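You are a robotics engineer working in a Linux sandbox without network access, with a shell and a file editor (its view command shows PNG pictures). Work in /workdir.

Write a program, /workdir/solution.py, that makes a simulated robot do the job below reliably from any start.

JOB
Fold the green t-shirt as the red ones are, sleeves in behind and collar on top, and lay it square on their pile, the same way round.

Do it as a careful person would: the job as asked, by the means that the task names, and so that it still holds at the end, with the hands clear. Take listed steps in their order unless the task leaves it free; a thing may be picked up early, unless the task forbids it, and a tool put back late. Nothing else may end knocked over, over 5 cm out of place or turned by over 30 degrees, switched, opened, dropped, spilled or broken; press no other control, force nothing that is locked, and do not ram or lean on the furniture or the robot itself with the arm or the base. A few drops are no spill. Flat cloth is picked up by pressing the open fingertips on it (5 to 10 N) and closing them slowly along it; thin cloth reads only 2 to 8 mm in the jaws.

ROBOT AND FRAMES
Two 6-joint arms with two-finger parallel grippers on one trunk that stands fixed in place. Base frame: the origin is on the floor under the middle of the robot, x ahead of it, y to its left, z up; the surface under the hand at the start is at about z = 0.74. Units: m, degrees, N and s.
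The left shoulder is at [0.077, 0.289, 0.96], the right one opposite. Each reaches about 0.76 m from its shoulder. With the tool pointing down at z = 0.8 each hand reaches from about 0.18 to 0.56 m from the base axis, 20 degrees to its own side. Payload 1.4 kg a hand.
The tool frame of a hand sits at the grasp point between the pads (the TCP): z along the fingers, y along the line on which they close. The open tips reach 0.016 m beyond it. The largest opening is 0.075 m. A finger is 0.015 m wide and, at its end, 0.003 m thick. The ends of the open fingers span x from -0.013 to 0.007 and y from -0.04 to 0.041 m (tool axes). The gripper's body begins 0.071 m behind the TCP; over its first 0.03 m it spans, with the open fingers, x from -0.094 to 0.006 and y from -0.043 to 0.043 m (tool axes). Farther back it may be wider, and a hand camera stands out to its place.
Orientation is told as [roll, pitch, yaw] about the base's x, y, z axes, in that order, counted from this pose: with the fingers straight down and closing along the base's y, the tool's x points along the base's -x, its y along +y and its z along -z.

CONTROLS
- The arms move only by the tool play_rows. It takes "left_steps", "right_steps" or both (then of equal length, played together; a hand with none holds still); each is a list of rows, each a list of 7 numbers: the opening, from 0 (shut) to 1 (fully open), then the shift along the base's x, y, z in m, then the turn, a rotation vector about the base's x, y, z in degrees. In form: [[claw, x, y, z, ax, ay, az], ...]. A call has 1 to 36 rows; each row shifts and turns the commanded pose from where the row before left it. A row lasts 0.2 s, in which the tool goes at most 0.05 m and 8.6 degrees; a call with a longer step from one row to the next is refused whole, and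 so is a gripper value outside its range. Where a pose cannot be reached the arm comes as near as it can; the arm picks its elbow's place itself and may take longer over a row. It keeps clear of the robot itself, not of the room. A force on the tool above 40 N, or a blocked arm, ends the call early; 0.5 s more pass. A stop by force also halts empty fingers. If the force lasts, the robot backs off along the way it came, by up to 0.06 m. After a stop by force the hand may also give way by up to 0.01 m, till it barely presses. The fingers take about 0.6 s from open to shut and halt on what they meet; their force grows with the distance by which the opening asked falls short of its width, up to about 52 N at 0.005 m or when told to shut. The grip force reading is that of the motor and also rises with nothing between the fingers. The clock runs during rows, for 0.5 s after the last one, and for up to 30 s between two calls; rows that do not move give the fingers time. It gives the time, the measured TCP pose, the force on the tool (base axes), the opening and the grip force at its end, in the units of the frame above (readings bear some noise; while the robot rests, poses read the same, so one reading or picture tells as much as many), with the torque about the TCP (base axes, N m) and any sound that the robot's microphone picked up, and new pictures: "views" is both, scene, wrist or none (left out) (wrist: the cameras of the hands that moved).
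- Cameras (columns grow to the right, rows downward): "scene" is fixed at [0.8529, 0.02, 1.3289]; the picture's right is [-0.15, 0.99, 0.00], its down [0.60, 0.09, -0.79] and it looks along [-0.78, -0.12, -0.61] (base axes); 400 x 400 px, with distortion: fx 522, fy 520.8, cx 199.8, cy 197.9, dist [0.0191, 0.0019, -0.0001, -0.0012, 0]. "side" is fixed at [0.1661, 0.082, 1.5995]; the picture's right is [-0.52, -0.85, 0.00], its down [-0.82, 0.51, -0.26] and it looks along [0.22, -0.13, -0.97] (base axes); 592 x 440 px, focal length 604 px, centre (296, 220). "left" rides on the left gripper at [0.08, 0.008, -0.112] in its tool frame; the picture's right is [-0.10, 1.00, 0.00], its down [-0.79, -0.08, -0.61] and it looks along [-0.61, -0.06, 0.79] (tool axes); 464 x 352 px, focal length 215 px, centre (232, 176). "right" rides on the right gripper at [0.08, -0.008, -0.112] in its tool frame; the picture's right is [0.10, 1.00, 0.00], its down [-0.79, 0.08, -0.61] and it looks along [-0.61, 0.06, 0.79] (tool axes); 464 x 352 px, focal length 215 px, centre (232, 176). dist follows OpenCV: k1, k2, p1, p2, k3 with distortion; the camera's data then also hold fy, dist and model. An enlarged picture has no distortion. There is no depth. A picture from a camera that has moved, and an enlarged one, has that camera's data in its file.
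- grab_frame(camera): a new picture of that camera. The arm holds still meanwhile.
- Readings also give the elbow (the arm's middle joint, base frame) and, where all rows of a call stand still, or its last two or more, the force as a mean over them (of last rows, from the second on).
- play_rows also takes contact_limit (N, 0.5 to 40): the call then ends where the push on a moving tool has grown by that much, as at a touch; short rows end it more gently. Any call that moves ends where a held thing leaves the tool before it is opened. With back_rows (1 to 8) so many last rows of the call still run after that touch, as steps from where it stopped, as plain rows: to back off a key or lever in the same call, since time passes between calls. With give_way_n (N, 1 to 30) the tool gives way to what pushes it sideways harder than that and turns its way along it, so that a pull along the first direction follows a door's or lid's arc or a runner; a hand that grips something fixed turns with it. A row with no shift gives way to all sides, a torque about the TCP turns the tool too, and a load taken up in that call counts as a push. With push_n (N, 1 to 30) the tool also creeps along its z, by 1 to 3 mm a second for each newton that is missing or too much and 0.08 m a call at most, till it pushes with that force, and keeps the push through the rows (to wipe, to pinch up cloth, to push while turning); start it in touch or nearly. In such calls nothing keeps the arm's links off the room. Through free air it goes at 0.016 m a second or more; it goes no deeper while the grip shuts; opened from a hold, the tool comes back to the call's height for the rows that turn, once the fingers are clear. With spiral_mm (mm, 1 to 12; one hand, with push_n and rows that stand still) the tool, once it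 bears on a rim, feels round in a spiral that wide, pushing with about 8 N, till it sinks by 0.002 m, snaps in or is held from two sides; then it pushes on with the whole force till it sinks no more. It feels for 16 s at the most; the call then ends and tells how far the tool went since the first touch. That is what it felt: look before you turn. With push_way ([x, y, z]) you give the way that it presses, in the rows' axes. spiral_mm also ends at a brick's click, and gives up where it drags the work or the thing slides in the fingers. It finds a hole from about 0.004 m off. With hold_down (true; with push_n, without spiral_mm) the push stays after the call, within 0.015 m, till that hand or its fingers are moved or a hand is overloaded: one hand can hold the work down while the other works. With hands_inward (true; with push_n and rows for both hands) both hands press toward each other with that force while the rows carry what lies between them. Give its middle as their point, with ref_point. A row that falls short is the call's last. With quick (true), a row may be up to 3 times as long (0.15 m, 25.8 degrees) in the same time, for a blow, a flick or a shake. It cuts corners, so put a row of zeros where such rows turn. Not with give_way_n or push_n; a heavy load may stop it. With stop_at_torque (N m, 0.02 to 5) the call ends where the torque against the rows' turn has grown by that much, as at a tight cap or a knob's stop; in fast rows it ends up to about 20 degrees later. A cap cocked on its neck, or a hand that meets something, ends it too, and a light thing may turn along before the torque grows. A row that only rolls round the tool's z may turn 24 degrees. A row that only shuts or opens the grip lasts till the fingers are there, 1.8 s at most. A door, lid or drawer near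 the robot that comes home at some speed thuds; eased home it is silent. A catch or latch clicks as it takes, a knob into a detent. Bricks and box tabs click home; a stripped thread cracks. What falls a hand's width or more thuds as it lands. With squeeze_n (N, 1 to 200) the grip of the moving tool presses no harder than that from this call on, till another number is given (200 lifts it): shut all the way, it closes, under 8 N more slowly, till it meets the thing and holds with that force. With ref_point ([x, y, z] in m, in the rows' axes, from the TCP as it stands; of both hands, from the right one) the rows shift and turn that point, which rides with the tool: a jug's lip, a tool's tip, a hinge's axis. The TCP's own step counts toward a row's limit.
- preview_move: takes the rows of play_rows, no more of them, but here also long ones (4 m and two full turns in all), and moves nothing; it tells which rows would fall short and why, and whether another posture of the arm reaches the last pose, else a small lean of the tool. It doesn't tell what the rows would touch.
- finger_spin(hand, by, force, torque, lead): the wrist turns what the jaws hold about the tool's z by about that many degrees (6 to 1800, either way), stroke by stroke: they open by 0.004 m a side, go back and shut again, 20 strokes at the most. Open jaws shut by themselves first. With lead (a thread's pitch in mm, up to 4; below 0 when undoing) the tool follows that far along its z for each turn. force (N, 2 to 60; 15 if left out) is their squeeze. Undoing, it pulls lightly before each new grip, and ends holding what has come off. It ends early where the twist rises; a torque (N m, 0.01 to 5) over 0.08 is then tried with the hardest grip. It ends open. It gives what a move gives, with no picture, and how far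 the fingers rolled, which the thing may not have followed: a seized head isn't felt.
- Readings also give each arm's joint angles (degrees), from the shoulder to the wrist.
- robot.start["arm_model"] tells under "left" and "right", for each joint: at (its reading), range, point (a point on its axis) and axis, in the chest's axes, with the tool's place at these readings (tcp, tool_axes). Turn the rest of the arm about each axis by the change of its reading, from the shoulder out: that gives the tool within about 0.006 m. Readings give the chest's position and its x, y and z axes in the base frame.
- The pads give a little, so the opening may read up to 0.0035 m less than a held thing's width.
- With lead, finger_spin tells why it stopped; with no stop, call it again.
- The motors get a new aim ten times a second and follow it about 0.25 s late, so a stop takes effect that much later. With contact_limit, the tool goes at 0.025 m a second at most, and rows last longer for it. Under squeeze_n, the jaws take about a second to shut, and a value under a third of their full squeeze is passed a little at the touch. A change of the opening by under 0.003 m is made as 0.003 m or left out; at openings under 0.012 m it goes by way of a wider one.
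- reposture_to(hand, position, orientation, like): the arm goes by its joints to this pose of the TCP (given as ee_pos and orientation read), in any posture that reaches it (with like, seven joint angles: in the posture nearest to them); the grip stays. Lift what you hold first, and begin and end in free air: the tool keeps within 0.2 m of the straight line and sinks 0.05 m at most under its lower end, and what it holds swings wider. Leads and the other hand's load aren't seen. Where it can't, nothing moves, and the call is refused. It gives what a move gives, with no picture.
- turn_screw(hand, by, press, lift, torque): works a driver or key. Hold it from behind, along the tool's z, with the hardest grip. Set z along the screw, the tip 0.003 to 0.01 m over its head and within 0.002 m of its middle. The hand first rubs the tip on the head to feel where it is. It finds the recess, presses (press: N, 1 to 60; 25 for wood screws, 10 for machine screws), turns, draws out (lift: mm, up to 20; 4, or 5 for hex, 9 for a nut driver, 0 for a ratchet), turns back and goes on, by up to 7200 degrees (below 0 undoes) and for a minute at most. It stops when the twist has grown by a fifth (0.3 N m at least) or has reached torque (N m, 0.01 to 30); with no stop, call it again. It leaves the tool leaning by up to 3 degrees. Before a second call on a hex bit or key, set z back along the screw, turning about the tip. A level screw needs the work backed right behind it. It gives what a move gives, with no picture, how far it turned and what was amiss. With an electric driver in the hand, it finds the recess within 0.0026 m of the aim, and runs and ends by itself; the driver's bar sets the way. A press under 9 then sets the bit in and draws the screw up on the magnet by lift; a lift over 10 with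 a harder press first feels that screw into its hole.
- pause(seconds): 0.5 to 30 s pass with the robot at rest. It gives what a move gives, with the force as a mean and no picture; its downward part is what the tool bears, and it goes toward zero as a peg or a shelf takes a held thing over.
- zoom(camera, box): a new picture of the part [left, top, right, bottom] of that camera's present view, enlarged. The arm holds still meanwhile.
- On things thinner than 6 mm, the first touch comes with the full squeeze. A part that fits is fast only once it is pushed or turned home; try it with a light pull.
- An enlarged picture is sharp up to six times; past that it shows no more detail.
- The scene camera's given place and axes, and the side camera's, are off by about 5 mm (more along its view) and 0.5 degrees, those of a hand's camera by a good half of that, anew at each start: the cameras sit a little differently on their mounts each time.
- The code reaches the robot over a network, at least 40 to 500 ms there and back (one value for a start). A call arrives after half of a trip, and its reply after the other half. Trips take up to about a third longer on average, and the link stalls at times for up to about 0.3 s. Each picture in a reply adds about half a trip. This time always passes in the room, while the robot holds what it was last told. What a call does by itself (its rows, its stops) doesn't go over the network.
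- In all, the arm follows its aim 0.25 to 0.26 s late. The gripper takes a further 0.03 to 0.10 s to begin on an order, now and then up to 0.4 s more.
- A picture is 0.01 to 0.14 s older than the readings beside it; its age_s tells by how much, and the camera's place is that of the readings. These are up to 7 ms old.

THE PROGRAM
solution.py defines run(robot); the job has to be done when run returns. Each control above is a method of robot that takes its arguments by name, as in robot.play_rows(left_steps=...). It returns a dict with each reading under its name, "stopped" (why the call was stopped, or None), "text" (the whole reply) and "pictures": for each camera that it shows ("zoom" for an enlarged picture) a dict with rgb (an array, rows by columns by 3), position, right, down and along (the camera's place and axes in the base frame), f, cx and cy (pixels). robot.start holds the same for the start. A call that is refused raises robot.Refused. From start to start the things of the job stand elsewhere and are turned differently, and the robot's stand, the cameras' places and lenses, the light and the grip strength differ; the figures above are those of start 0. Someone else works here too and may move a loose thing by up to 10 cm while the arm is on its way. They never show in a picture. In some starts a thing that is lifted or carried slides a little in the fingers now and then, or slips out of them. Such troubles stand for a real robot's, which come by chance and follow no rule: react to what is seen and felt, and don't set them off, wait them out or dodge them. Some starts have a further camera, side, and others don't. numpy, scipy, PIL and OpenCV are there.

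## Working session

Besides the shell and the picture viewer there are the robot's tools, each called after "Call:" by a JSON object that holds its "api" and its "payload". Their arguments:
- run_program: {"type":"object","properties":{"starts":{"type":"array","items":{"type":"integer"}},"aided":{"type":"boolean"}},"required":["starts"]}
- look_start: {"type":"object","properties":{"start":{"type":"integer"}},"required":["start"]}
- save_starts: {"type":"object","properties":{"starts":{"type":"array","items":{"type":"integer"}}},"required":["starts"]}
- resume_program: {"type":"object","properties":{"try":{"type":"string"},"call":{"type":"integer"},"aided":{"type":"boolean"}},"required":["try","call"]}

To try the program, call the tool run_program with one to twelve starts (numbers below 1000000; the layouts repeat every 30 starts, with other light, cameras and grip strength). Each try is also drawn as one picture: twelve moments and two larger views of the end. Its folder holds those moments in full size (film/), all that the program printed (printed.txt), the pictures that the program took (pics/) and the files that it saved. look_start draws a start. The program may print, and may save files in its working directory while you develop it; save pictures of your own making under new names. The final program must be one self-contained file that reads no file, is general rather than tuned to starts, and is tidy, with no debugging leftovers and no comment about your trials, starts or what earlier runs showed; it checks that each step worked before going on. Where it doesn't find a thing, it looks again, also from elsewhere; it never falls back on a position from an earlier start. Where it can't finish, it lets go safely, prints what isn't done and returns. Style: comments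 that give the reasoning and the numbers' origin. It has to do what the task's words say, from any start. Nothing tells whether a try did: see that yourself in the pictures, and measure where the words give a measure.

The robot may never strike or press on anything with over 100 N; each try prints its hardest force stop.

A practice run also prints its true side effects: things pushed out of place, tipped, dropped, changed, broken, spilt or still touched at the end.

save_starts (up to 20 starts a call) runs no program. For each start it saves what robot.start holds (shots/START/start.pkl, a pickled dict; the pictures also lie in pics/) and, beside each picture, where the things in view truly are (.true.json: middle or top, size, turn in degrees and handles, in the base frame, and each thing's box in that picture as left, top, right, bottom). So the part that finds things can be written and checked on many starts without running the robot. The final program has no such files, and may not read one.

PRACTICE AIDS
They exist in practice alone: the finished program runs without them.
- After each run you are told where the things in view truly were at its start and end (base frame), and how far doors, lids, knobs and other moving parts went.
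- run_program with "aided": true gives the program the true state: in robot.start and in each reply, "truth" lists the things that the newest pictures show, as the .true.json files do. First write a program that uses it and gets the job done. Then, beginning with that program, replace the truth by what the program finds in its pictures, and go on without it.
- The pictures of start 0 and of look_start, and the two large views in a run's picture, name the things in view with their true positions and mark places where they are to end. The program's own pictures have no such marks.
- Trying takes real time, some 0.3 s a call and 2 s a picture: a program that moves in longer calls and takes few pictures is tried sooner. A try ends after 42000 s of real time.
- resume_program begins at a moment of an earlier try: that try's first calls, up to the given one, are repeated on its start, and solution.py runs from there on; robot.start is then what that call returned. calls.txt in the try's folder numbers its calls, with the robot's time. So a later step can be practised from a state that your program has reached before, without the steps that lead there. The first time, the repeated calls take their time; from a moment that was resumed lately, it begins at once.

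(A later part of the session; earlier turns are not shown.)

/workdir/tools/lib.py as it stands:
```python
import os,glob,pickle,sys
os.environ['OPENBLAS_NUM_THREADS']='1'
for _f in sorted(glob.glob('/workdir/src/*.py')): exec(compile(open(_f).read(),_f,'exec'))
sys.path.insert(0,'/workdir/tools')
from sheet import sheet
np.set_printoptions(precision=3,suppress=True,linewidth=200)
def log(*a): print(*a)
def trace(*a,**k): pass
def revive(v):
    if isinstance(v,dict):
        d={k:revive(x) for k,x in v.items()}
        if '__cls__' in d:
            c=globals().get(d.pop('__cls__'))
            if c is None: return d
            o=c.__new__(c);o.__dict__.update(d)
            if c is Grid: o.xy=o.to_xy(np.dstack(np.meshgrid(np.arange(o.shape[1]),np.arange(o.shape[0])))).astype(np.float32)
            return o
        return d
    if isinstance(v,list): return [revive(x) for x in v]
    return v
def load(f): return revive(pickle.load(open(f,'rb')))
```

```bash
cd /workdir && ls runs/012_start0 && for s in 0 7 11 12 13 14; do echo "=== $s"; grep -E '#|STOP|!!' runs/012_start$s/log.txt | grep -vE 'hover|room|touch|variant|stretch' | sed 's/np.float64//g; s/array//g' | cut -c1-170; done
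```

```text
calls.txt
film
film.png
log.txt
pics
printed.txt
s_062_fold_scene.jpg
solution.py
tr_016_room.pkl
tr_020_heap.pkl
tr_022_hover.pkl
tr_026_trail.pkl
tr_027_hover.pkl
tr_034_laid.pkl
tr_035_hover.pkl
tr_042_laid.pkl
tr_043_hover.pkl
tr_051_laid.pkl
tr_052_hover.pkl
tr_059_over.pkl
tr_060_hover.pkl
tr_069_strip.pkl
=== 0
   # heap 2 0.0337
   # lie 0.27 63 0.034
   # pinched {'right': (([ 0.502, -0.072,  0.741]), ([ 0.499, -0.077]), 95, 0.0, 0.0035)}
   # trail 1 0.0326
   # pinched {'left': (([0.42 , 0.085, 0.741]), ([0.42 , 0.086]), -103, 0.0, 0.0029)}
   # laid 2 0.093
   # lie 0.62 171 0.093
   # turn_over? 0.0 [(0.92), (0.02)] 0.355 {'left': ([ 0.506, -0.133]), 'right': ([ 0.155, -0.085])}
   # pinched {'left': (([0.541, 0.091, 0.741]), ([0.542, 0.09 ]), 36, 4.0, 0.0027), 'right': (([ 0.508, -0.181,  0.741]), ([ 0.506, -0.182]), -50, 0.0, 0.0018)}
   # laid 2 0.1213
   # lie 0.82 5 0.121
   # turn_over? 0.0068 [(0.92), (0.78)] 0.321 {'left': ([0.263, 0.087]), 'right': ([0.582, 0.115])}
   # no plan {'left': ([0.263, 0.087]), 'right': ([0.582, 0.115])}
   # side -1 [ 0.255 -0.146] [ 0.577 -0.178]
43 [93.9|945] play_rows l12:[ 0.257 -0.143  0.863] F[-0.4, 2.6, -0.2] w0.0301 r12:[ 0.552 -0.172  0.879] F[-7.2, -2.5, -1.1] w0.0301 |!! right hand out of reach, approach
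44 [94.8|947] play_rows l15:[ 0.26  -0.147  0.821] F[0.6, -1.6, 2.9] w0.0301 r15:[ 0.556 -0.17   0.876] F[-11.6, -2.6, -1.9] w0.0301 |!! right hand out of reach, approach
   # pinched {'left': (([ 0.264, -0.131,  0.744]), ([ 0.266, -0.136]), 42, 0.0, 0.0046), 'right': (([ 0.572, -0.161,  0.743]), ([ 0.571, -0.164]), -50, 10.0, 0.0037)}
   # laid 2 0.1356
   # lie 1.01 -84 0.136
   # turn_over? 0.0062 [(0.97), (0.91)] 0.335 {'left': ([0.509, 0.176]), 'right': ([ 0.532, -0.159])}
   # pinched {'left': (([0.507, 0.173, 0.74 ]), ([0.509, 0.176]), -86, 0.0, 0.0018), 'right': (([ 0.53 , -0.16 ,  0.741]), ([ 0.532, -0.159]), 94, 0.0, 0.003)}
   # over 2 0.1057
   # lie 0.91 -88 0.106
   # near fold -0.077 -0.086 rough 0.0006
   # pinched {'left': (([0.47 , 0.188, 0.74 ]), ([0.476, 0.188]), -88, 0.0, 0.0026), 'right': (([ 0.567, -0.111,  0.743]), ([ 0.566, -0.111]), -12, 14.0, 0.0035)}
62 [140.8|1679] play_rows l14:[0.4   0.186 0.766] F[0.7, 0.1, 2.4] w0.0024 r14:[ 0.325 -0.108  0.772] F[0.9, -1.5, 3.9] w0.0034 |!! right hand out of reach, approached as
   # folded {'left': (([0.41 , 0.188, 0.751]), ([0.41 , 0.191]), 0.0024), 'right': (([ 0.334, -0.114,  0.761]), ([ 0.328, -0.118]), 0.0034)}
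64 [142.3|1708] play_rows l7:[0.404 0.188 0.772] F[1.0, 0.5, 0.9] w0.0302 r7:[ 0.324 -0.108  0.772] F[0.5, 0.1, 1.5] w0.0304 |!! right hand out of reach, approached as fa
65 [143.2|1725] play_rows l6:[0.402 0.188 0.772] F[2.0, 0.5, -2.4] w0.0302 r6:[ 0.324 -0.108  0.772] F[0.7, -0.4, 1.2] w0.0304 |!! right hand out of reach, approached as 
66 [143.9|1740] play_rows l5:[0.398 0.191 0.772] F[0.1, 0.6, -4.1] w0.0302 r5:[ 0.324 -0.108  0.772] F[0.4, 0.0, 1.3] w0.0304 |!! right hand out of reach, approached as f
67 [144.7|1756] play_rows l4:[0.373 0.191 0.771] F[2.7, -0.3, -3.6] w0.0302 r4:[ 0.324 -0.108  0.772] F[0.5, -0.3, 1.8] w0.0304 |!! right hand out of reach, approached as
   # strip 4 0.1118
   # box {'centre': ([ 0.677, -0.385]), 'yaw': (-87.55025760914356), 'size': ([0.449, 0.37 ])}
70 [154.5|1925] play_rows l9:[0.309 0.324 1.038] F[0.3, -0.7, -0.6] w0.0022 |!! stopped in row 9 (right hand): the held thing left the tool; the commanded pose is now the
   # no plan {'right': ([ 0.686, -0.592])}
   # no plan {'left': ([ 0.686, -0.592])}
=== 7
   # heap 2 0.0326
   # lie 0.28 109 0.033
   # pinched {'right': (([ 0.428, -0.18 ,  0.741]), ([ 0.423, -0.181]), 78, 0.0, 0.0026)}
   # trail 1 0.0382
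   # pinched {'left': (([0.467, 0.068, 0.741]), ([0.47 , 0.069]), -113, 0.0, 0.0037)}
   # laid 2 0.0942
   # lie 0.67 170 0.094
   # turn_over? 0.0 [(0.89), (0.01)] 0.358 {'left': ([ 0.498, -0.136]), 'right': ([ 0.145, -0.08 ])}
   # pinched {'left': (([0.545, 0.083, 0.743]), ([0.543, 0.087]), 41, 14.0, 0.0037), 'right': (([ 0.5  , -0.18 ,  0.741]), ([ 0.498, -0.179]), -45, 0.0, 0.0019)}
   # laid 2 0.1325
   # lie 1.09 4 0.132
   # turn_over? 0.0053 [(0.93), (0.94)] 0.328 {'left': ([0.261, 0.096]), 'right': ([0.588, 0.116])}
   # pinched {'left': (([0.263, 0.092, 0.746]), ([0.261, 0.096]), 4, 0.0, 0.0037), 'right': (([0.585, 0.116, 0.745]), ([0.588, 0.116]), 34, 42.0, 0.0033)}
   # over 2 0.0938
   # lie 0.58 -88 0.094
   # near fold -0.057 -0.085 rough 0.0028
   # pinched {'left': (([0.452, 0.181, 0.742]), ([0.453, 0.183]), -88, 0.0, 0.0037), 'right': (([ 0.544, -0.114,  0.741]), ([ 0.545, -0.113]), -15, 8.0, 0.0033)}
   # folded {'left': (([0.447, 0.185, 0.753]), ([0.446, 0.187]), 0.0033), 'right': (([ 0.343, -0.105,  0.757]), ([ 0.334, -0.11 ]), 0.0033)}
54 [127.5|1563] play_rows l7:[0.435 0.186 0.763] F[3.5, -1.7, -3.5] w0.0296 r7:[ 0.327 -0.108  0.764] F[1.9, 1.1, -0.1] w0.0303 |!! right hand out of reach, approached as
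55 [128.4|1587] play_rows l4:[0.414 0.19  0.767] F[1.8, -0.3, -1.8] w0.0296 r4:[ 0.327 -0.108  0.764] F[1.0, 0.6, 0.3] w0.0303 |!! right hand out of reach, approached as 
56 [129.4|1609] play_rows l3:[0.409 0.189 0.796] F[0.5, 0.7, -5.9] w0.0296 r3:[ 0.327 -0.108  0.764] F[1.2, 0.0, -0.5] w0.0303 |!! right hand out of reach, approached as 
57 [130.3|1626] play_rows l2:[0.401 0.189 0.827] F[4.3, -0.6, -4.5] w0.0296 r2:[ 0.327 -0.108  0.764] F[1.8, 0.4, 0.1] w0.0303 |!! right hand out of reach, approached as 
   # strip 2 0.0512
   # box {'centre': ([ 0.436, -0.092]), 'yaw': (-81.98019891972059), 'size': ([0.146, 0.352])}
   # pinched {'right': (([ 0.441, -0.15 ,  0.75 ]), ([ 0.443, -0.147]), 8, 0.0, 0.0056)}
   # folded {'right': (([ 0.423, -0.048,  0.767]), ([ 0.428, -0.038]), 0.0052)}
   # half 2 0.0262
   # box {'centre': ([ 0.392, -0.084]), 'yaw': (95.24344781945081), 'size': ([0.136, 0.218])}
   # pile {'centre': ([ 0.407, -0.524]), 'yaw': 1.1934741735458374, 'size': ([0.208, 0.18 ])}
   # pinched {'right': (([ 0.393, -0.143,  0.744]), ([ 0.397, -0.139]), 5, 0.0, 0.0067)}
73 [164.6|2209] play_rows r15:[ 0.476 -0.428  0.982] F[-4.1, 1.2, -1.6] w0.0033 |!! right hand out of reach, approached as far as the arm can: row 13 (row 13: joint 4 at 
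   # carried [ 0.351 -0.525  0.801] [ 0.347 -0.525] 0.0033
   # end 1 0.0323
=== 11
   # heap 2 0.0339
   # lie 0.28 62 0.034
   # pinched {'right': (([ 0.391, -0.232,  0.742]), ([ 0.386, -0.232]), -82, 0.0, 0.0033)}
   # trail 2 0.0394
   # pinched {'left': (([0.444, 0.055, 0.742]), ([0.446, 0.056]), -109, 0.0, 0.0066)}
   # laid 2 0.0917
   # lie 0.56 174 0.092
   # turn_over? 0.0 [(0.91), (0.02)] 0.355 {'left': ([ 0.482, -0.118]), 'right': ([ 0.129, -0.081])}
   # pinched {'left': (([0.522, 0.116, 0.74 ]), ([0.518, 0.117]), 37, 0.0, 0.003), 'right': (([ 0.486, -0.161,  0.741]), ([ 0.483, -0.163]), -45, 0.0, 0.0017)}
   # laid 2 0.1356
   # lie 1.13 8 0.136
   # turn_over? 0.0064 [(0.9), (0.96)] 0.326 {'left': ([0.26, 0.09]), 'right': ([0.583, 0.132])}
   # no plan {'left': ([0.26, 0.09]), 'right': ([0.583, 0.132])}
   # side -1 [ 0.255 -0.149] [ 0.585 -0.201]
   # no plan {'left': ([ 0.265, -0.138]), 'right': ([ 0.577, -0.188])}
   # side 1 [0.235 0.139] [0.51  0.269]
   # no plan {'left': ([0.249, 0.132]), 'right': ([0.508, 0.254])}
   # pinched {'left': (([0.251, 0.13 , 0.745]), ([0.249, 0.132]), -29, 0.0, 0.0059), 'right': (([ 0.266, -0.137,  0.743]), ([ 0.265, -0.138]), 19, 0.0, 0.0059)}
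46 [105.4|1317] play_rows l12:[0.316 0.117 0.87 ] F[-0.1, 0.0, 0.0] w0.0 r12:[ 0.331 -0.127  0.868] F[-0.2, 0.6, 1.0] w0.0036 |!! stopped in row 3 (left hand): the held t
   # laid 2 0.065
   # lie 0.4 -18 0.065
   # turn_over? 0.0027 [(0.02), (0.3)] 0.342 {'left': ([0.343, 0.082]), 'right': ([ 0.657, -0.053])}
   # side -1 [ 0.238 -0.138] [ 0.576 -0.248]
51 [118.3|1459] play_rows l8:[ 0.247 -0.137  0.863] F[3.3, -6.1, 0.1] w0.03 r8:[ 0.564 -0.242  0.854] F[-13.6, -1.3, -2.3] w0.03 |!! left hand out of reach, approached as
52 [120.5|1487] play_rows l15:[ 0.25  -0.131  0.762] F[-0.4, -1.1, 3.1] w0.03 r15:[ 0.573 -0.245  0.757] F[-13.9, -2.7, 3.3] w0.03 |!! left hand out of reach, approached 
53 [121.2|1506] play_rows l8:[ 0.25  -0.131  0.762] F[-0.2, -1.7, 4.3] w0.03 r8:[ 0.572 -0.245  0.756] F[5.1, 0.1, 6.5] w0.03 |!! left hand out of reach, approached as fa
54 [122.0|1528] play_rows l7:[ 0.25  -0.131  0.762] F[0.0, -0.9, 3.2] w0.03 r7:[ 0.571 -0.245  0.754] F[-10.3, -2.6, 13.3] w0.03 |!! left hand out of reach, approached as
55 [123.1|1556] play_rows l6:[ 0.251 -0.132  0.762] F[-5.9, 10.1, 3.7] w0.0201 r6:[ 0.57  -0.245  0.754] F[8.3, 0.6, 16.8] w0.0231 |!! left hand out of reach, approached 
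   # pinched {'left': (([ 0.253, -0.13 ,  0.745]), ([ 0.251, -0.132]), 23, 0.0, 0.0201), 'right': (([ 0.572, -0.235,  0.74 ]), ([ 0.572, -0.233]), 73, 8.0, 0.0231)}
56 [124.5|1595] play_rows l7:[ 0.251 -0.134  0.762] F[0.0, -1.4, 2.5] w0.0304 r7:[ 0.571 -0.243  0.755] F[-0.9, -0.9, 13.8] w0.0297 |!! left hand out of reach, approached
57 [125.5|1616] play_rows l3:[ 0.247 -0.125  0.787] F[-0.4, -0.5, -1.5] w0.0304 r3:[ 0.535 -0.24   0.763] F[-1.8, -0.2, -2.9] w0.03 |!! left hand out of reach, approached
58 [126.2|1630] play_rows l1:[ 0.249 -0.129  0.81 ] F[0.2, 0.8, -0.5] w0.0304 r1:[ 0.544 -0.236  0.791] F[-0.5, 0.2, -0.9] w0.03 |!! left hand out of reach, approached as
   # laid 2 0.0636
   # lie 0.38 -18 0.064
   # turn_over? 0.0021 [(0.02), (0.27)] 0.343 {'left': ([0.34 , 0.083]), 'right': ([ 0.656, -0.05 ])}
   # side -1 [ 0.233 -0.137] [ 0.545 -0.244]
60 [132.3|1642] play_rows l10:[ 0.268 -0.117  0.899] F[-3.2, 4.0, -1.7] w0.03 r10:[ 0.545 -0.25   0.852] F[1.8, 0.8, 1.1] w0.03 |!! left hand out of reach, approached as 
61 [134.3|1665] play_rows l15:[ 0.25  -0.136  0.762] F[0.4, 0.2, 3.8] w0.03 r15:[ 0.544 -0.233  0.76 ] F[-2.7, -1.9, 1.5] w0.03 |!! left hand out of reach, approached as 
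62 [135.1|1683] play_rows l9:[ 0.25  -0.136  0.762] F[-0.1, 0.6, 2.8] w0.03 r9:[ 0.545 -0.235  0.756] F[-6.0, -1.3, 4.7] w0.03 |!! left hand out of reach, approached as f
63 [135.8|1699] play_rows l8:[ 0.25  -0.136  0.762] F[0.1, 0.7, 1.8] w0.03 r8:[ 0.544 -0.235  0.755] F[0.2, -0.2, 10.8] w0.03 |!! left hand out of reach, approached as fa
64 [136.6|1715] play_rows l7:[ 0.25  -0.136  0.762] F[-0.5, 1.0, 3.3] w0.03 r7:[ 0.544 -0.235  0.755] F[7.1, 2.5, 15.0] w0.03 |!! left hand out of reach, approached as fa
   # pinched {'left': (([ 0.253, -0.135,  0.746]), ([ 0.247, -0.132]), 21, 0.0, 0.03), 'right': (([ 0.545, -0.227,  0.741]), ([ 0.544, -0.229]), 95, 0.0, 0.03)}
65 [137.4|1732] play_rows l7:[ 0.25  -0.136  0.762] F[0.0, 0.4, 3.2] w0.03 r7:[ 0.544 -0.236  0.754] F[-4.7, 0.6, 15.8] w0.03 |!! left hand out of reach, approached as fa
66 [138.2|1749] play_rows l6:[ 0.25  -0.136  0.762] F[-0.9, 0.4, 3.0] w0.03 r6:[ 0.544 -0.236  0.755] F[0.1, 2.5, 13.1] w0.03 |!! left hand out of reach, approached as fa
67 [138.9|1768] play_rows l5:[ 0.25  -0.136  0.762] F[0.3, -0.2, 3.7] w0.03 r5:[ 0.543 -0.236  0.755] F[-3.4, 0.7, 12.0] w0.03 |!! left hand out of reach, approached as f
68 [140.4|1799] play_rows l4:[ 0.245 -0.13   0.856] F[-6.1, 9.9, -1.1] w0.03 r4:[ 0.515 -0.249  0.823] F[0.3, 0.3, -1.6] w0.03 |!! left hand out of reach, approached as f
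   # laid 2 0.0638
   # lie 0.41 -19 0.064
   # turn_over? 0.0019 [(0.03), (0.28)] 0.347 {'left': ([0.339, 0.083]), 'right': ([ 0.655, -0.06 ])}
   # side -1 [ 0.232 -0.136] [ 0.533 -0.249]
71 [148.8|1836] play_rows l15:[ 0.241 -0.134  0.761] F[-0.9, 1.5, 3.0] w0.03 r15:[ 0.534 -0.239  0.757] F[-0.4, 0.2, 2.7] w0.03 |!! left hand out of reach, approached as 
72 [149.6|1853] play_rows l8:[ 0.241 -0.134  0.761] F[-1.1, 1.5, 2.2] w0.03 r8:[ 0.533 -0.24   0.755] F[-0.2, 0.6, 9.5] w0.03 |!! left hand out of reach, approached as fa
73 [150.3|1869] play_rows l7:[ 0.241 -0.134  0.761] F[-0.7, 2.1, 1.5] w0.03 r7:[ 0.533 -0.239  0.755] F[-3.4, -0.7, 14.8] w0.03 |!! left hand out of reach, approached as 
74 [151.9|1908] play_rows l6:[ 0.241 -0.135  0.761] F[4.6, -8.8, 0.8] w0.0201 r6:[ 0.536 -0.24   0.754] F[-2.2, -0.7, 22.1] w0.0208 |!! left hand out of reach, approached
   # pinched {'left': (([ 0.243, -0.133,  0.745]), ([ 0.246, -0.131]), 21, 0.0, 0.0201), 'right': (([ 0.537, -0.232,  0.741]), ([ 0.533, -0.234]), 93, 0.0, 0.0208)}
75 [152.7|1929] play_rows l7:[ 0.242 -0.135  0.761] F[0.9, -2.6, 3.2] w0.0304 r7:[ 0.538 -0.241  0.754] F[2.4, 1.1, 19.1] w0.0297 |!! left hand out of reach, approached a
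   # laid 2 0.0625
=== 12
   # heap 2 0.0339
   # lie 0.3 93 0.034
   # pinched {'right': (([ 0.386, -0.093,  0.742]), ([ 0.382, -0.095]), 65, 0.0, 0.0035)}
   # trail 2 0.0411
   # pinched {'left': (([0.421, 0.081, 0.741]), ([0.416, 0.086]), -103, 0.0, 0.0022)}
   # laid 2 0.0968
   # lie 0.64 175 0.097
   # turn_over? 0.0 [(0.91), (0.03)] 0.354 {'left': ([ 0.504, -0.115]), 'right': ([ 0.15 , -0.091])}
   # pinched {'left': (([0.532, 0.112, 0.743]), ([0.531, 0.112]), 46, 7.0, 0.0035), 'right': (([ 0.512, -0.159,  0.742]), ([ 0.51 , -0.157]), -35, 0.0, 0.0019)}
   # laid 2 0.1216
   # lie 0.84 13 0.122
   # turn_over? 0.005 [(0.89), (0.71)] 0.308 {'left': ([0.249, 0.089]), 'right': ([0.547, 0.169])}
   # side -1 [ 0.259 -0.144] [ 0.579 -0.165]
   # no plan {'left': ([ 0.266, -0.131]), 'right': ([ 0.571, -0.152])}
   # side 1 [0.229 0.142] [0.51  0.246]
   # no plan {'left': ([0.24 , 0.133]), 'right': ([0.507, 0.231])}
   # pinched {'right': (([ 0.266, -0.13 ,  0.743]), ([ 0.266, -0.131]), 63, 0.0, 0.0027)}
   # trail 2 0.0689
   # pinched {'left': (([0.393, 0.152, 0.742]), ([0.392, 0.155]), -84, 0.0, 0.003)}
   # laid 2 0.0978
   # lie 0.8 37 0.098
   # turn_over? 0.0045 [(0.02), (0.86)] 0.342 {'left': ([ 0.117, -0.038]), 'right': ([0.38, 0.18])}
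   # side -1 [ 0.254 -0.242] [ 0.542 -0.109]
   # no plan {'left': ([ 0.259, -0.228]), 'right': ([ 0.529, -0.102])}
   # pinched {'right': (([ 0.526, -0.105,  0.74 ]), ([ 0.528, -0.104]), -37, 0.0, 0.0024)}
   # trail 2 0.0521
   # pinched {'left': (([0.436, 0.095, 0.742]), ([0.433, 0.1  ]), -120, 0.0, 0.0041)}
   # laid 2 0.1013
   # lie 0.63 -177 0.101
   # turn_over? 0.0 [(0.97), (0.1)] 0.349 {'left': ([ 0.521, -0.07 ]), 'right': ([ 0.173, -0.089])}
   # pinched {'left': (([0.521, 0.156, 0.741]), ([0.521, 0.155]), 46, 0.0, 0.0032), 'right': (([ 0.538, -0.119,  0.741]), ([ 0.536, -0.12 ]), -34, 0.0, 0.0019)}
80 [192.1|2343] play_rows l14:[0.631 0.142 1.068] F[-12.3, 0.4, -6.9] w0.003 r14:[ 0.648 -0.152  1.113] F[4.5, 1.8, 5.3] w0.0019 |!! right hand out of reach, approached a
81 [193.2|2357] play_rows l11:[0.563 0.149 1.017] F[-4.9, 0.7, -2.4] w0.003 r11:[ 0.587 -0.154  1.05 ] F[5.5, 1.8, 4.1] w0.0019 |!! right hand out of reach, approached as
82 [194.1|2371] play_rows l9:[0.536 0.147 0.99 ] F[-11.2, -0.1, -5.1] w0.003 r9:[ 0.575 -0.154  1.036] F[-5.2, 1.0, -6.0] w0.0019 |!! right hand out of reach, approached 
83 [195.0|2386] play_rows l8:[0.498 0.145 0.957] F[7.5, -4.8, 1.5] w0.003 r8:[ 0.572 -0.148  1.034] F[1.6, 3.7, 2.7] w0.0019 |!! right hand out of reach, approached as fa
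84 [196.2|2404] play_rows l5:[0.486 0.155 1.014] F[13.0, -4.3, 5.0] w0.003 r5:[ 0.546 -0.137  1.052] F[0.1, 1.2, 0.2] w0.0019 |!! right hand out of reach, approached as f
   # laid 4 0.1281
   # lie 0.08 -132 0.128
   # pinched {'right': (([ 0.475, -0.039,  0.739]), ([ 0.478, -0.033]), 89, 0.0, 0.0)}
   # laid 2 0.0945
=== 13
   # heap 2 0.0335
   # lie 0.28 76 0.034
   # pinched {'right': (([ 0.513, -0.205,  0.739]), ([ 0.511, -0.207]), -73, 0.0, 0.0027)}
   # trail 2 0.0367
   # pinched {'left': (([0.429, 0.048, 0.741]), ([0.429, 0.049]), -122, 0.0, 0.0042)}
   # laid 2 0.0966
   # lie 0.55 174 0.097
   # turn_over? 0.0 [(0.94), (0.02)] 0.356 {'left': ([ 0.48 , -0.132]), 'right': ([ 0.125, -0.096])}
   # pinched {'left': (([0.508, 0.104, 0.739]), ([0.508, 0.105]), 45, 0.0, 0.0025), 'right': (([ 0.487, -0.181,  0.74 ]), ([ 0.484, -0.18 ]), -46, 0.0, 0.0015)}
   # laid 2 0.1253
   # lie 0.91 0 0.125
   # turn_over? 0.006 [(0.93), (0.77)] 0.32 {'left': ([0.259, 0.094]), 'right': ([0.579, 0.101])}
   # no plan {'left': ([0.259, 0.094]), 'right': ([0.579, 0.101])}
   # side -1 [ 0.232 -0.122] [ 0.535 -0.229]
47 [106.3|1292] play_rows l15:[ 0.24  -0.124  0.764] F[-0.6, -0.7, 3.0] w0.03 r15:[ 0.533 -0.215  0.759] F[-5.3, -2.6, 4.2] w0.03 |!! left hand out of reach, approached a
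48 [107.2|1308] play_rows l8:[ 0.24  -0.124  0.764] F[-1.0, -0.8, 3.6] w0.03 r8:[ 0.533 -0.217  0.759] F[6.4, 3.0, 6.8] w0.03 |!! left hand out of reach, approached as fa
49 [108.0|1325] play_rows l7:[ 0.24  -0.124  0.764] F[-0.7, -0.5, 3.3] w0.03 r7:[ 0.533 -0.216  0.758] F[5.4, 2.2, 9.1] w0.03 |!! left hand out of reach, approached as fa
50 [109.0|1344] play_rows l6:[ 0.24  -0.126  0.764] F[2.6, -4.4, 1.4] w0.0231 r6:[ 0.531 -0.216  0.757] F[4.8, 4.2, 18.9] w0.0231 |!! left hand out of reach, approached a
   # pinched {'left': (([ 0.242, -0.117,  0.748]), ([ 0.244, -0.114]), 33, 0.0, 0.0231), 'right': (([ 0.527, -0.214,  0.737]), ([ 0.53 , -0.215]), 110, 0.0, 0.0231)}
51 [110.0|1365] play_rows l7:[ 0.241 -0.126  0.764] F[0.7, -0.5, 3.1] w0.03 r7:[ 0.533 -0.216  0.758] F[6.0, 3.4, 15.5] w0.0302 |!! left hand out of reach, approached as 
52 [110.9|1383] play_rows l6:[ 0.241 -0.126  0.764] F[0.4, -1.5, 3.1] w0.03 r6:[ 0.532 -0.216  0.758] F[7.9, 3.3, 10.7] w0.0302 |!! left hand out of reach, approached as 
53 [111.7|1401] play_rows l5:[ 0.241 -0.126  0.764] F[-2.0, 0.8, 5.2] w0.03 r5:[ 0.531 -0.217  0.758] F[3.3, 1.7, 8.9] w0.0302 |!! left hand out of reach, approached as f
   # laid 2 0.1261
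   # lie 0.93 -3 0.126
   # turn_over? 0.0058 [(0.94), (0.79)] 0.325 {'left': ([0.258, 0.094]), 'right': ([0.583, 0.096])}
   # no plan {'left': ([0.258, 0.094]), 'right': ([0.583, 0.096])}
   # side -1 [ 0.235 -0.124] [ 0.518 -0.234]
58 [122.3|1453] play_rows l15:[ 0.242 -0.122  0.764] F[-1.1, -0.3, 3.5] w0.0298 r15:[ 0.517 -0.218  0.766] F[0.5, -0.6, 0.5] w0.03 |!! left hand out of reach, approached 
59 [123.4|1472] play_rows l10:[ 0.242 -0.122  0.764] F[0.1, 1.2, 3.3] w0.0298 r10:[ 0.518 -0.221  0.761] F[6.7, 2.6, 0.5] w0.03 |!! left hand out of reach, approached as 
60 [124.4|1492] play_rows l9:[ 0.242 -0.122  0.764] F[-1.0, 1.1, 3.5] w0.0298 r9:[ 0.517 -0.221  0.76 ] F[7.6, 2.7, 3.9] w0.03 |!! left hand out of reach, approached as f
61 [125.3|1511] play_rows l8:[ 0.242 -0.122  0.764] F[-1.1, 1.2, 3.2] w0.03 r8:[ 0.517 -0.22   0.759] F[2.2, 1.0, 8.5] w0.03 |!! left hand out of reach, approached as far
   # pinched {'left': (([ 0.244, -0.113,  0.747]), ([ 0.247, -0.115]), 35, 0.0, 0.03), 'right': (([ 0.515, -0.218,  0.739]), ([ 0.514, -0.22 ]), 90, 0.0, 0.03)}
62 [126.2|1533] play_rows l7:[ 0.242 -0.122  0.764] F[-0.7, -0.2, 3.2] w0.03 r7:[ 0.517 -0.221  0.759] F[-0.4, 0.9, 6.0] w0.03 |!! left hand out of reach, approached as f
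63 [127.0|1553] play_rows l6:[ 0.242 -0.122  0.764] F[-0.7, 1.8, 3.4] w0.0298 r6:[ 0.516 -0.221  0.759] F[-0.5, 0.8, 4.6] w0.03 |!! left hand out of reach, approached as 
   # laid 2 0.1266
   # lie 0.93 -3 0.127
   # turn_over? 0.0056 [(0.95), (0.79)] 0.324 {'left': ([0.258, 0.093]), 'right': ([0.582, 0.094])}
   # no plan {'left': ([0.258, 0.093]), 'right': ([0.582, 0.094])}
   # side -1 [ 0.237 -0.125] [ 0.521 -0.243]
68 [138.1|1630] play_rows l15:[ 0.246 -0.127  0.764] F[-1.2, 0.9, 5.5] w0.03 r15:[ 0.519 -0.23   0.759] F[-0.9, -0.2, 2.7] w0.03 |!! left hand out of reach, approached as
69 [139.0|1646] play_rows l8:[ 0.246 -0.127  0.764] F[-2.1, 1.6, 6.0] w0.03 r8:[ 0.518 -0.229  0.758] F[-6.6, -2.0, 7.2] w0.03 |!! left hand out of reach, approached as f
70 [139.9|1662] play_rows l7:[ 0.246 -0.127  0.764] F[-0.7, 1.5, 6.3] w0.03 r7:[ 0.518 -0.23   0.758] F[-2.1, -0.3, 12.8] w0.03 |!! left hand out of reach, approached as 
71 [141.4|1688] play_rows l6:[ 0.246 -0.129  0.764] F[-1.9, 4.8, 3.5] w0.0231 r6:[ 0.517 -0.229  0.757] F[-6.3, -2.1, 18.8] w0.0206 |!! left hand out of reach, approached
   # pinched {'left': (([ 0.249, -0.12 ,  0.747]), ([ 0.249, -0.116]), 38, 0.0, 0.0231), 'right': (([ 0.514, -0.227,  0.737]), ([ 0.517, -0.228]), 106, 0.0, 0.0206)}
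72 [142.8|1713] play_rows l7:[ 0.248 -0.129  0.764] F[-0.6, 2.2, 5.3] w0.0298 r7:[ 0.52  -0.23   0.757] F[-0.1, 0.0, 14.6] w0.0296 |!! left hand out of reach, approached 
73 [143.7|1729] play_rows l6:[ 0.248 -0.129  0.763] F[-1.6, 2.2, 6.0] w0.0298 r6:[ 0.519 -0.23   0.758] F[1.1, 1.0, 13.1] w0.0294 |!! left hand out of reach, approached a
74 [144.8|1749] play_rows l5:[ 0.248 -0.129  0.763] F[-0.6, 2.3, 5.3] w0.0298 r5:[ 0.518 -0.23   0.758] F[-1.9, -0.7, 9.9] w0.0294 |!! left hand out of reach, approached 
   # laid 2 0.1256
   # lie 0.9 -4 0.126
   # turn_over? 0.0056 [(0.92), (0.79)] 0.324 {'left': ([0.258, 0.093]), 'right': ([0.582, 0.092])}
79 [155.8|1807] play_rows l15:[0.259 0.094 0.76 ] F[-0.1, -1.2, 6.8] w0.0298 r15:[0.584 0.087 0.778] F[-0.8, 1.2, 1.4] w0.03 |!! left hand out of reach, approached as far
80 [156.9|1827] play_rows l11:[0.258 0.092 0.76 ] F[-2.2, 2.5, 8.6] w0.03 r11:[0.581 0.085 0.758] F[-9.3, -7.4, 2.2] w0.03 |!! left hand out of reach, approached as far a
81 [157.9|1851] play_rows l9:[0.259 0.092 0.76 ] F[-0.9, 1.6, 7.9] w0.03 r9:[0.58  0.085 0.756] F[-12.0, -9.8, 3.0] w0.03 |!! left hand out of reach, approached as far as
82 [158.9|1871] play_rows l8:[0.258 0.092 0.76 ] F[-1.9, 3.0, 7.3] w0.03 r8:[0.58  0.085 0.755] F[-11.6, -9.9, 6.6] w0.03 |!! left hand out of reach, approached as far as
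   # pinched {'left': (([0.258, 0.098, 0.746]), ([0.258, 0.093]), 0, 0.0, 0.03), 'right': (([0.581, 0.09 , 0.742]), ([0.582, 0.092]), 30, 42.0, 0.03)}
83 [159.8|1889] play_rows l7:[0.258 0.092 0.76 ] F[-3.5, 3.9, 9.2] w0.03 r7:[0.58  0.084 0.756] F[0.4, 0.1, 3.9] w0.03 |!! left hand out of reach, approached as far as th
84 [160.6|1908] play_rows l6:[0.258 0.092 0.76 ] F[-0.4, 0.8, 8.2] w0.03 r6:[0.581 0.084 0.756] F[-9.4, -5.6, 4.5] w0.03 |!! left hand out of reach, approached as far as 
   # over 2 0.1243
   # lie 0.91 -2 0.124
   # near fold -0.115 -0.22 rough 0.0152
   # no plan {'left': ([0.253, 0.14 ]), 'right': ([0.548, 0.174])}
=== 14
   # heap 2 0.0333
   # lie 0.28 103 0.033
   # pinched {'right': (([ 0.508, -0.423,  0.737]), ([ 0.51 , -0.422]), -105, 0.0, 0.0029)}
   # trail 2 0.047
   # pinched {'left': (([ 0.489, -0.003,  0.74 ]), ([ 0.489, -0.003]), 73, 0.0, 0.0034)}
   # laid 2 0.1077
   # lie 0.76 167 0.108
   # turn_over? 0.0 [(0.95), (0.02)] 0.363 {'left': ([ 0.485, -0.212]), 'right': ([ 0.134, -0.124])}
   # pinched {'left': (([0.538, 0.014, 0.742]), ([0.541, 0.016]), 34, 25.0, 0.0026), 'right': (([ 0.483, -0.261,  0.739]), ([ 0.482, -0.261]), -55, 0.0, 0.0024)}
   # laid 2 0.1274
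   # lie 0.95 9 0.127
   # turn_over? 0.0056 [(0.87), (0.79)] 0.328 {'left': ([0.247, 0.035]), 'right': ([0.57 , 0.087])}
46 [112.1|1295] play_rows l15:[0.244 0.03  0.762] F[-0.5, 0.0, 5.2] w0.0414 r15:[0.566 0.081 0.755] F[-9.5, -8.3, 4.8] w0.0414 |!! left hand out of reach, approached as f
47 [113.2|1314] play_rows l7:[0.244 0.03  0.762] F[0.0, 0.1, 3.8] w0.0414 r7:[0.566 0.08  0.755] F[5.6, 5.4, 9.2] w0.0414 |!! left hand out of reach, approached as far as
48 [114.8|1347] play_rows l6:[0.244 0.03  0.762] F[-1.6, 1.3, 5.2] w0.0318 r6:[0.568 0.083 0.751] F[-7.6, -4.0, 18.6] w0.0286 |!! left hand out of reach, approached as fa
49 [116.0|1373] play_rows l5:[0.244 0.031 0.762] F[-0.8, -0.4, 4.8] w0.0184 r5:[0.568 0.083 0.749] F[-0.7, 1.9, 22.3] w0.0208 |!! left hand out of reach, approached as fa
   # pinched {'left': (([0.247, 0.032, 0.747]), ([0.247, 0.035]), 9, 0.0, 0.0184), 'right': (([0.57 , 0.091, 0.74 ]), ([0.57 , 0.087]), 24, 40.0, 0.0208)}
50 [117.5|1401] play_rows l7:[0.244 0.03  0.762] F[-0.7, 0.4, 3.7] w0.0414 r7:[0.572 0.078 0.75 ] F[-3.0, 0.8, 21.0] w0.0405 |!! left hand out of reach, approached as far
51 [118.6|1423] play_rows l6:[0.244 0.03  0.762] F[-0.6, 0.3, 4.9] w0.0414 r6:[0.574 0.077 0.754] F[-3.4, -0.6, 20.1] w0.0403 |!! left hand out of reach, approached as fa
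52 [119.6|1442] play_rows l5:[0.244 0.03  0.762] F[-0.3, 1.4, 4.1] w0.0414 r5:[0.574 0.078 0.752] F[2.5, 2.8, 18.0] w0.0403 |!! left hand out of reach, approached as far 
54 [123.5|1511] play_rows l8:[0.372 0.054 1.136] F[-3.0, 0.9, -6.3] w0.0 r8:[ 0.4   -0.245  1.048] F[2.8, -0.5, 1.2] w0.0 |!! right hand out of reach, approached as far a
   # over 2 0.101
   # lie 0.72 8 0.101
   # near fold -0.121 -0.228 rough 0.0146
```

```bash
cd /workdir && python3 tools/tops.py v/a.png 7 270 'runs/012_start0/tr_*[dtrpf].pkl' 'runs/012_start7/tr_*.pkl' 2>&1 | tail -3; ls runs/012_start7
```

```text
calls.txt
film
film.png
log.txt
pics
printed.txt
s_052_fold_scene.jpg
s_062_fold_scene.jpg
s_070_carry_scene.jpg
s_071_carry_side.jpg
solution.py
tr_016_room.pkl
tr_020_heap.pkl
tr_022_hover.pkl
tr_026_trail.pkl
tr_027_hover.pkl
tr_034_laid.pkl
tr_035_hover.pkl
tr_042_laid.pkl
tr_043_hover.pkl
tr_049_over.pkl
tr_050_hover.pkl
tr_058_strip.pkl
tr_060_hover.pkl
tr_065_half.pkl
tr_066_pile.pkl
tr_068_hover.pkl
tr_077_end.pkl
```

```bash
cd /workdir && cat runs/012_start*/log.txt | grep -oE '\(row [0-9]+: [^)]*\)' | sed -E 's/row [0-9]+: //; s/[0-9]+\.[0-9]+/N/g' | sort | uniq -c | sort -rn | head -20; grep -h '^44 \|^64 ' runs/012_start0/log.txt | cut -c100-700; grep -hE 'STOPPED' runs/012_start{17,18,27,29}/log.txt | cut -c1-420
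```

```text
    103 (the arm would meet the robot's body; short by N m and N degrees)
     14 (the arm would meet the other arm; short by N m and N degrees)
      8 (joint 4 at its end (1 is at the shoulder)
      4 (joint 3, 4 at its end (1 is at the shoulder)
      4 (joint 3 at its end (1 is at the shoulder)
      1 (the arm is stretched; short by N m and N degrees)
876] F[-11.6, -2.6, -1.9] w0.0301 |!! right hand out of reach, approached as far as the arm can: row 1 (row 1: the arm would meet the other arm; short by 0.053 m and 5.0 degrees)
 F[0.5, 0.1, 1.5] w0.0304 |!! right hand out of reach, approached as far as the arm can: row 1 (row 1: the arm would meet the robot's body; short by 0.011 m and 2.0 degrees)
74 [146.8|1626] play_rows l14:[0.376 0.246 0.817] F[0.7, -0.8, 0.5] w0.0158 r14:[ 0.319 -0.271  0.758] F[-1.1, -0.9, 0.2] w0.0148 |!! stopped in row 13 (right hand): the force on the tool passed its limit at 106 N (the readings are from after the stop); the commanded pose is now the measured one STOPPED
45 [112.5|1234] play_rows l15:[0.245 0.137 0.763] F[-0.1, 0.8, 0.0] w0.0135 r15:[ 0.264 -0.131  0.761] F[-5.0, -2.6, 2.7] w0.016 |!! stopped in row 11 (left hand): the held thing left the tool; the commanded pose is now the measured one STOPPED
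64 [152.9|1649] play_rows l15:[0.355 0.241 0.785] F[-0.2, -0.4, 0.9] w0.016 r15:[ 0.317 -0.253  0.756] F[0.8, -0.5, 1.1] w0.0137 |!! stopped in row 15 (right hand): the force on the tool passed its limit at 51 N (the readings are from after the stop); the commanded pose is now the measured one STOPPED
41 [97.7|954] play_rows l7:[0.273 0.073 0.857] F[-0.3, 0.7, 0.4] w0.03 r7:[ 0.527 -0.035  0.873] F[-4.1, -1.2, 0.6] w0.03 |!! stopped in row 7 (right hand): the arm was blocked; the commanded pose is now the measured one STOPPED
42 [99.6|959] play_rows l1:[0.273 0.073 0.856] F[-0.4, -1.2, 1.0] w0.03 r1:[ 0.516 -0.048  0.83 ] F[-1.7, 0.2, -2.3] w0.03 |!! stopped in row 1 (right hand): the arm was blocked; the commanded pose is now the measured one STOPPED
43 [101.0|963] play_rows l1:[0.273 0.072 0.856] F[-0.3, -0.5, 0.8] w0.03 r1:[ 0.521 -0.045  0.846] F[10.1, 5.8, 0.0] w0.03 |!! stopped in row 1 (right hand): the force on the tool passed its limit at 40 N (the readings are from after the stop); the commanded pose is now the measured one STOPPED
54 [113.1|1273] play_rows l12:[0.421 0.309 0.868] F[1.7, -0.4, 0.8] w0.0146 r12:[ 0.38  -0.366  0.808] F[-4.7, 3.8, 2.7] w0.0157 |!! stopped in row 10 (right hand): the force on the tool passed its limit at 54 N (the readings are from after the stop); the commanded pose is now the measured one STOPPED
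```

```bash
cd /workdir && python3 tools/tops.py v/a.png 6 310 'runs/012_start0/tr_*laid.pkl' 'runs/012_start0/tr_*over.pkl' 'runs/012_start7/tr_*laid.pkl' 'runs/012_start7/tr_049_over.pkl' runs/012_start7/tr_0{58,65,77}* 'runs/012_start1[1-4]/tr_04[0-5]*laid.pkl' 2>&1 | tail -3; ls runs/012_start*/tr_*_over.pkl
```

```text
runs/012_start0/tr_059_over.pkl
runs/012_start13/tr_086_over.pkl
runs/012_start14/tr_054_over.pkl
runs/012_start17/tr_086_over.pkl
runs/012_start29/tr_056_over.pkl
runs/012_start7/tr_049_over.pkl
```

View /workdir/v/a.png

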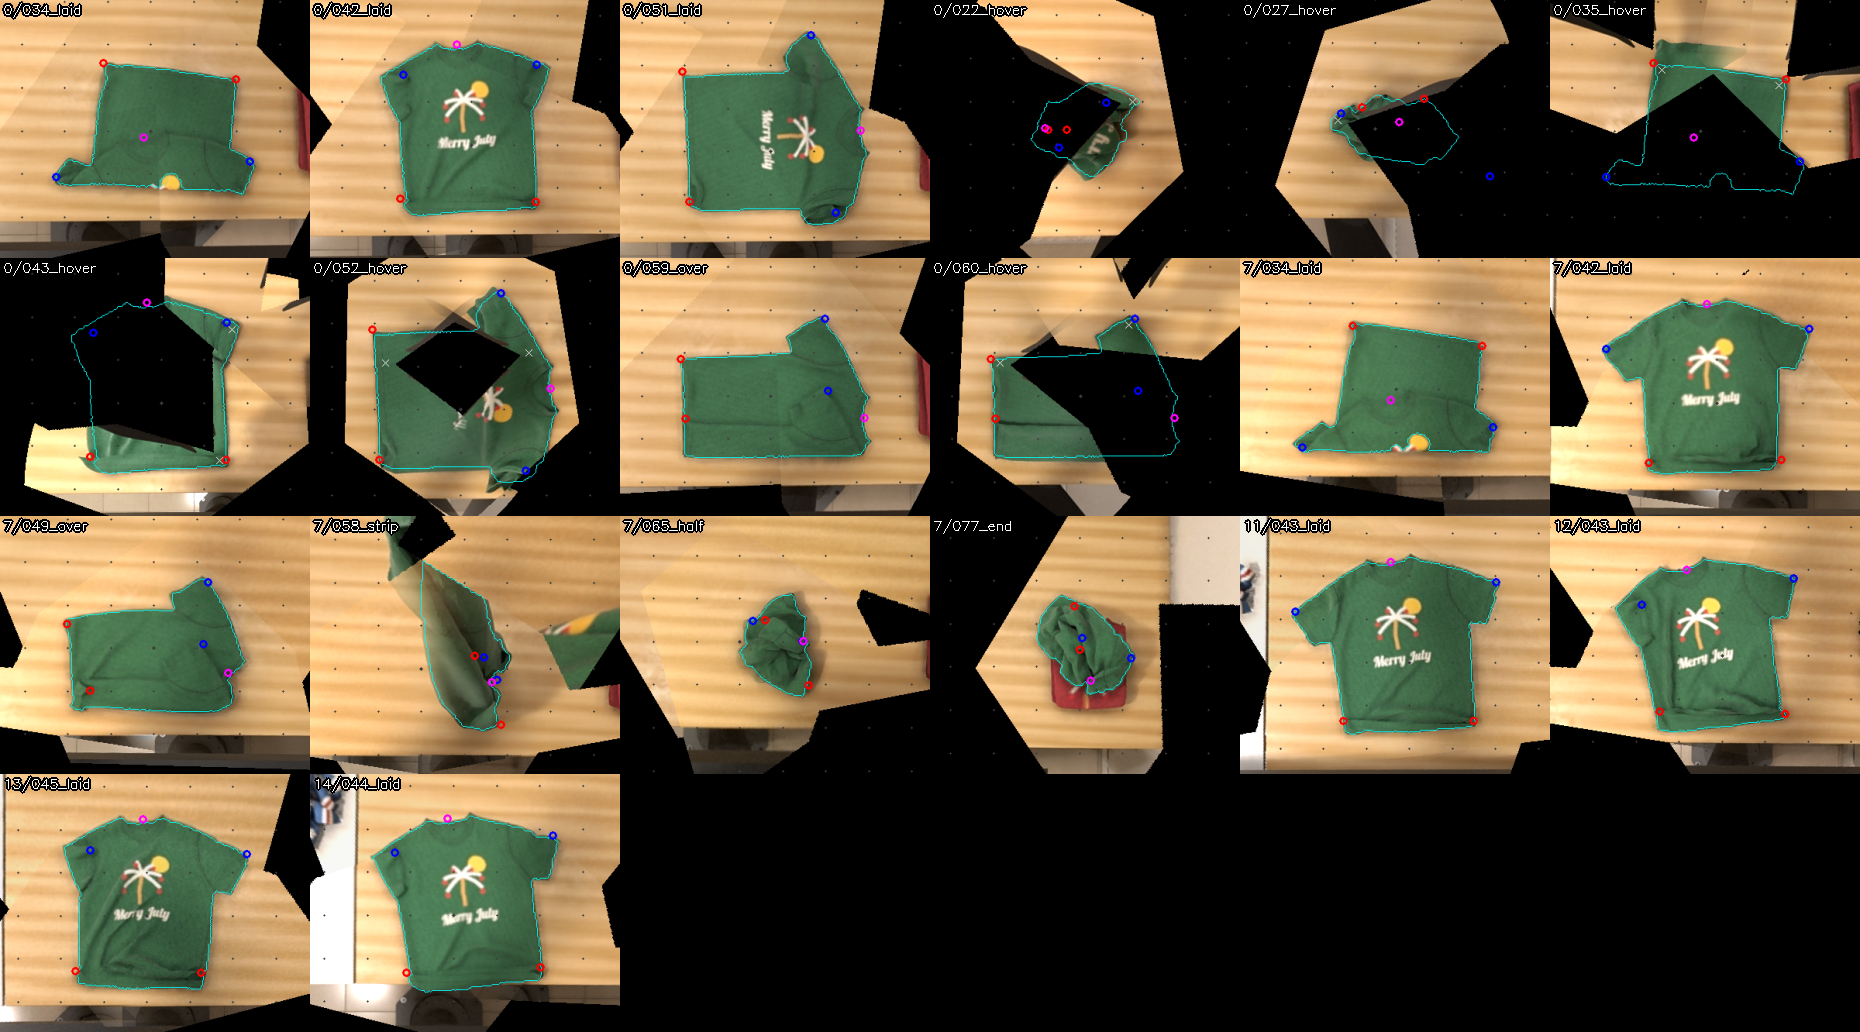

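```bash
cd /workdir && sed -n '62,64p' runs/012_start0/calls.txt | cut -c1-600; ls runs/012_start0/pics | sed -n '1,400p' | tail -12; cat runs/012_start0/pics/$(ls runs/012_start0/pics | grep json | tail -1) | head -c 600; echo; cat exp/e7.py; cat tools/fitbody2.py; ls runs/011_start0
```

```text
62 140.8 s play_rows
63 140.9 s grab_frame
64 142.3 s play_rows
078_right.json
078_right.png
082_scene.json
082_scene.png
087_left.json
087_left.png
087_right.json
087_right.png
088_left.json
088_left.png
088_right.json
088_right.png
{"position": [0.3623, -0.1209, 1.3389], "right": [0.7521, 0.221, 0.6209], "down": [0.3202, -0.946, -0.0513], "along": [0.576, 0.2374, -0.7822], "f": 214.6, "cx": 232.0, "cy": 176.0, "age_s": 0.036}
@guarded
def run(robot):
    V=variant(robot);rng=np.random.default_rng(V);rig=Rig(robot);rig.calibration.SAG=0
    raw=robot._r
    rig.move({h:[np.array([-10,10,90,75,90,0.])] for h in HANDS},0.45)
    out=[]
    def ok(q): return q is not None and (q>LOW+3).all() and (q<HIGH-3).all() and q[2]>20
    def Q(h,p,R):
        q=inverse(h,p-R@TIP,R)
        return q if ok(q) else None
    def lead(h,q): return [rig.aim[h]+(q-rig.aim[h])*k for k in (0.25,0.5,0.75)]
    while len(out)<450:
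        if len(out)%5<2:
            h=HANDS[rng.integers(2)];y=SIDE[h]*rng.uniform(-0.15,0.6);z=rng.choice([0.74,0.75,rng.uniform(0.74,1.05)])
            p=np.array([0.22,y,z]);yaw=heading(p-SHOULDER[h])+rng.uniform(-110,110);tilt=rng.choice([0,0,rng.uniform(-25,40)])
            R=leaning(h,p,yaw,tilt);qs=[]
            for x in np.arange(0.36,0.09,-0.009):
                q=Q(h,np.array([x,y,z]),R)
                if q is None: break
                qs.append(q)
            if len(qs)<16: continue
            P={h:lead(h,qs[0])+qs}
        else:
            c=np.array([rng.uniform(0.3,0.6),rng.uniform(-0.2,0.2)]);a=rng.uniform(-10,190);P={}
            z0=rng.choice([0.74,0.78,rng.uniform(0.74,1.1)])
            for h in HANDS:
                d=way(a)*SIDE[h];z=z0+rng.choice([0,0,rng.uniform(0,0.1)]);p=at(c+0.1*d,z)
                R=leaning(h,p,heading(p-SHOULDER[h])+rng.uniform(-105,105),rng.choice([0,0,rng.uniform(0,40)]))
                P[h]=[Q(h,at(c+s*d,z),R) for s in np.arange(0.17,0.02,-0.005)]
            if any(q is None for h in HANDS for q in P[h]): continue
            P={h:lead(h,P[h][0])+P[h] for h in HANDS}
        g=float(rng.choice([0,0.6,1]))
        try:
            r=raw.preview_move(**{h+'_steps':rig.rows(h,P[h],[g]*len(P[h])) for h in P})
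        except Exception as e:
            out.append((P,g,'ERR '+str(e)));continue
        out.append((P,g,r['text']))
    pickle.dump(dict(out=out,aim=rig.aim),open('prev.pkl','wb'))
exec(open('/workdir/tools/lib.py').read())
from scipy.optimize import least_squares
D=pickle.load(open('/workdir/data/body.pkl','rb'))
# balls: frame, centre, radius, mirrored in y
init=[(0,[0,0,0],.035,0),(0,[-.06,0,0],.03,0),(0,[-.12,0,0],.03,0),(0,[-.18,0,0],.03,0),(1,[0,0,0],.035,0),(1,[0,0,.04],.035,0),
 (2,[0,0,-.0],.02,0),(2,[-.005,.035,-.04],.012,1),(2,[-.079,.047,-.1],.015,1),(2,[-.044,0,-.13],.04,0),(2,[-.009,.047,-.1],.015,1),(2,[.08,0,-.11],.01,0),(2,[-.044,.04,-.1],.022,1)]
x0=np.r_[np.ravel([b[1]+[b[2]] for b in init]),0.168,0.85,0.90,0.03,0.42]
def balls(x,F):
    C=[];r=[]
    for k,b in enumerate(init):
        c=x[4*k:4*k+3]
        for s in ((1,-1) if b[3] else (0,)):
            C.append(F[b[0]][0]+F[b[0]][1]@(c*[1,s,1]));r.append(x[4*k+3])
    return np.stack(C,1),np.array(r)
def smin(d,t): return -t*np.log(np.exp(-(d-d.min(1,keepdims=True))/t).sum(1))+d.min(1)
def plat(x,F,t):
    C,r=balls(x,F);r=r.copy();r[-3]=-1;X,Z0,Z1=x[-5:-2]
    a=C[...,0]-X;b=np.maximum(Z0-C[...,2],C[...,2]-Z1)
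    c=np.abs(C[...,1])-x[-1];v=np.stack([a,b,c],-1);return smin(norm(v.clip(0))+v.max(-1).clip(None,0)-r,t)
def arms(x,L,R,t):
    a,r=balls(x,L);b,_=balls(x,R)
    return smin((norm(a[:,:,None]-b[:,None])-r[:,None]-r).reshape(len(a),-1),t)-x[-2]
def asym(e,k): return np.sign(e)*np.sqrt(np.sqrt(e*e+0.002**2)-0.002)*np.where(e>0,k,1)*0.1
def res(x,t): return np.r_[asym(plat(x,D['B'],t),2.5),1.5*asym(arms(x,D['AL'],D['AR'],t),3),asym(plat(x,D['Bf'],t).clip(None,0),1),asym(arms(x,D['AfL'],D['AfR'],t).clip(None,0),1),(x-x0)*np.r_[[1.5,1.5,1.5,1.5]*len(init),1,1,1,0.1,0.3]]
x=x0.copy()
for t in (0.004,0.002,0.0005):
    x=least_squares(res,x,args=(t,),loss='linear',max_nfev=40).x
for k,b in enumerate(init): print(b[0],b[3],x[4*k:4*k+4])
print(x[-5:]);P=[0.5,2,10,50,90,98,99.5]
print('plat',np.percentile(plat(x,D['B'],1e-5),P));print('arms',np.percentile(arms(x,D['AL'],D['AR'],1e-5),P))
print('free',np.percentile(plat(x,D['Bf'],1e-5),[0,2,10]),np.percentile(arms(x,D['AfL'],D['AfR'],1e-5),[0,2,10]))
np.save('/workdir/data/bodyx.npy',x)

e=arms(x,D['AL'],D['AR'],1e-5)
for i in np.argsort(-e)[:6]:
    d,g=D['rawA'][i];print(round(e[i],3),g,[(forward(h,d[h])[0],round(heading(-forward(h,d[h])[1][:,0])),round(math.degrees(math.acos(-forward(h,d[h])[1][2,2])))) for h in HANDS])

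e=plat(x,D['B'],1e-5)
for i in np.argsort(-e)[[0,3,6,9,12,15,18,21]]:
    d,g=D['rawB'][i];print(round(e[i],3),g,[(h,forward(h,d[h])[0],round(heading(-forward(h,d[h])[1][:,0])),round(math.degrees(math.acos(-forward(h,d[h])[1][2,2])))) for h in d])
calls.txt
film
film.png
log.txt
pics
prev.pkl
printed.txt
solution.py
```

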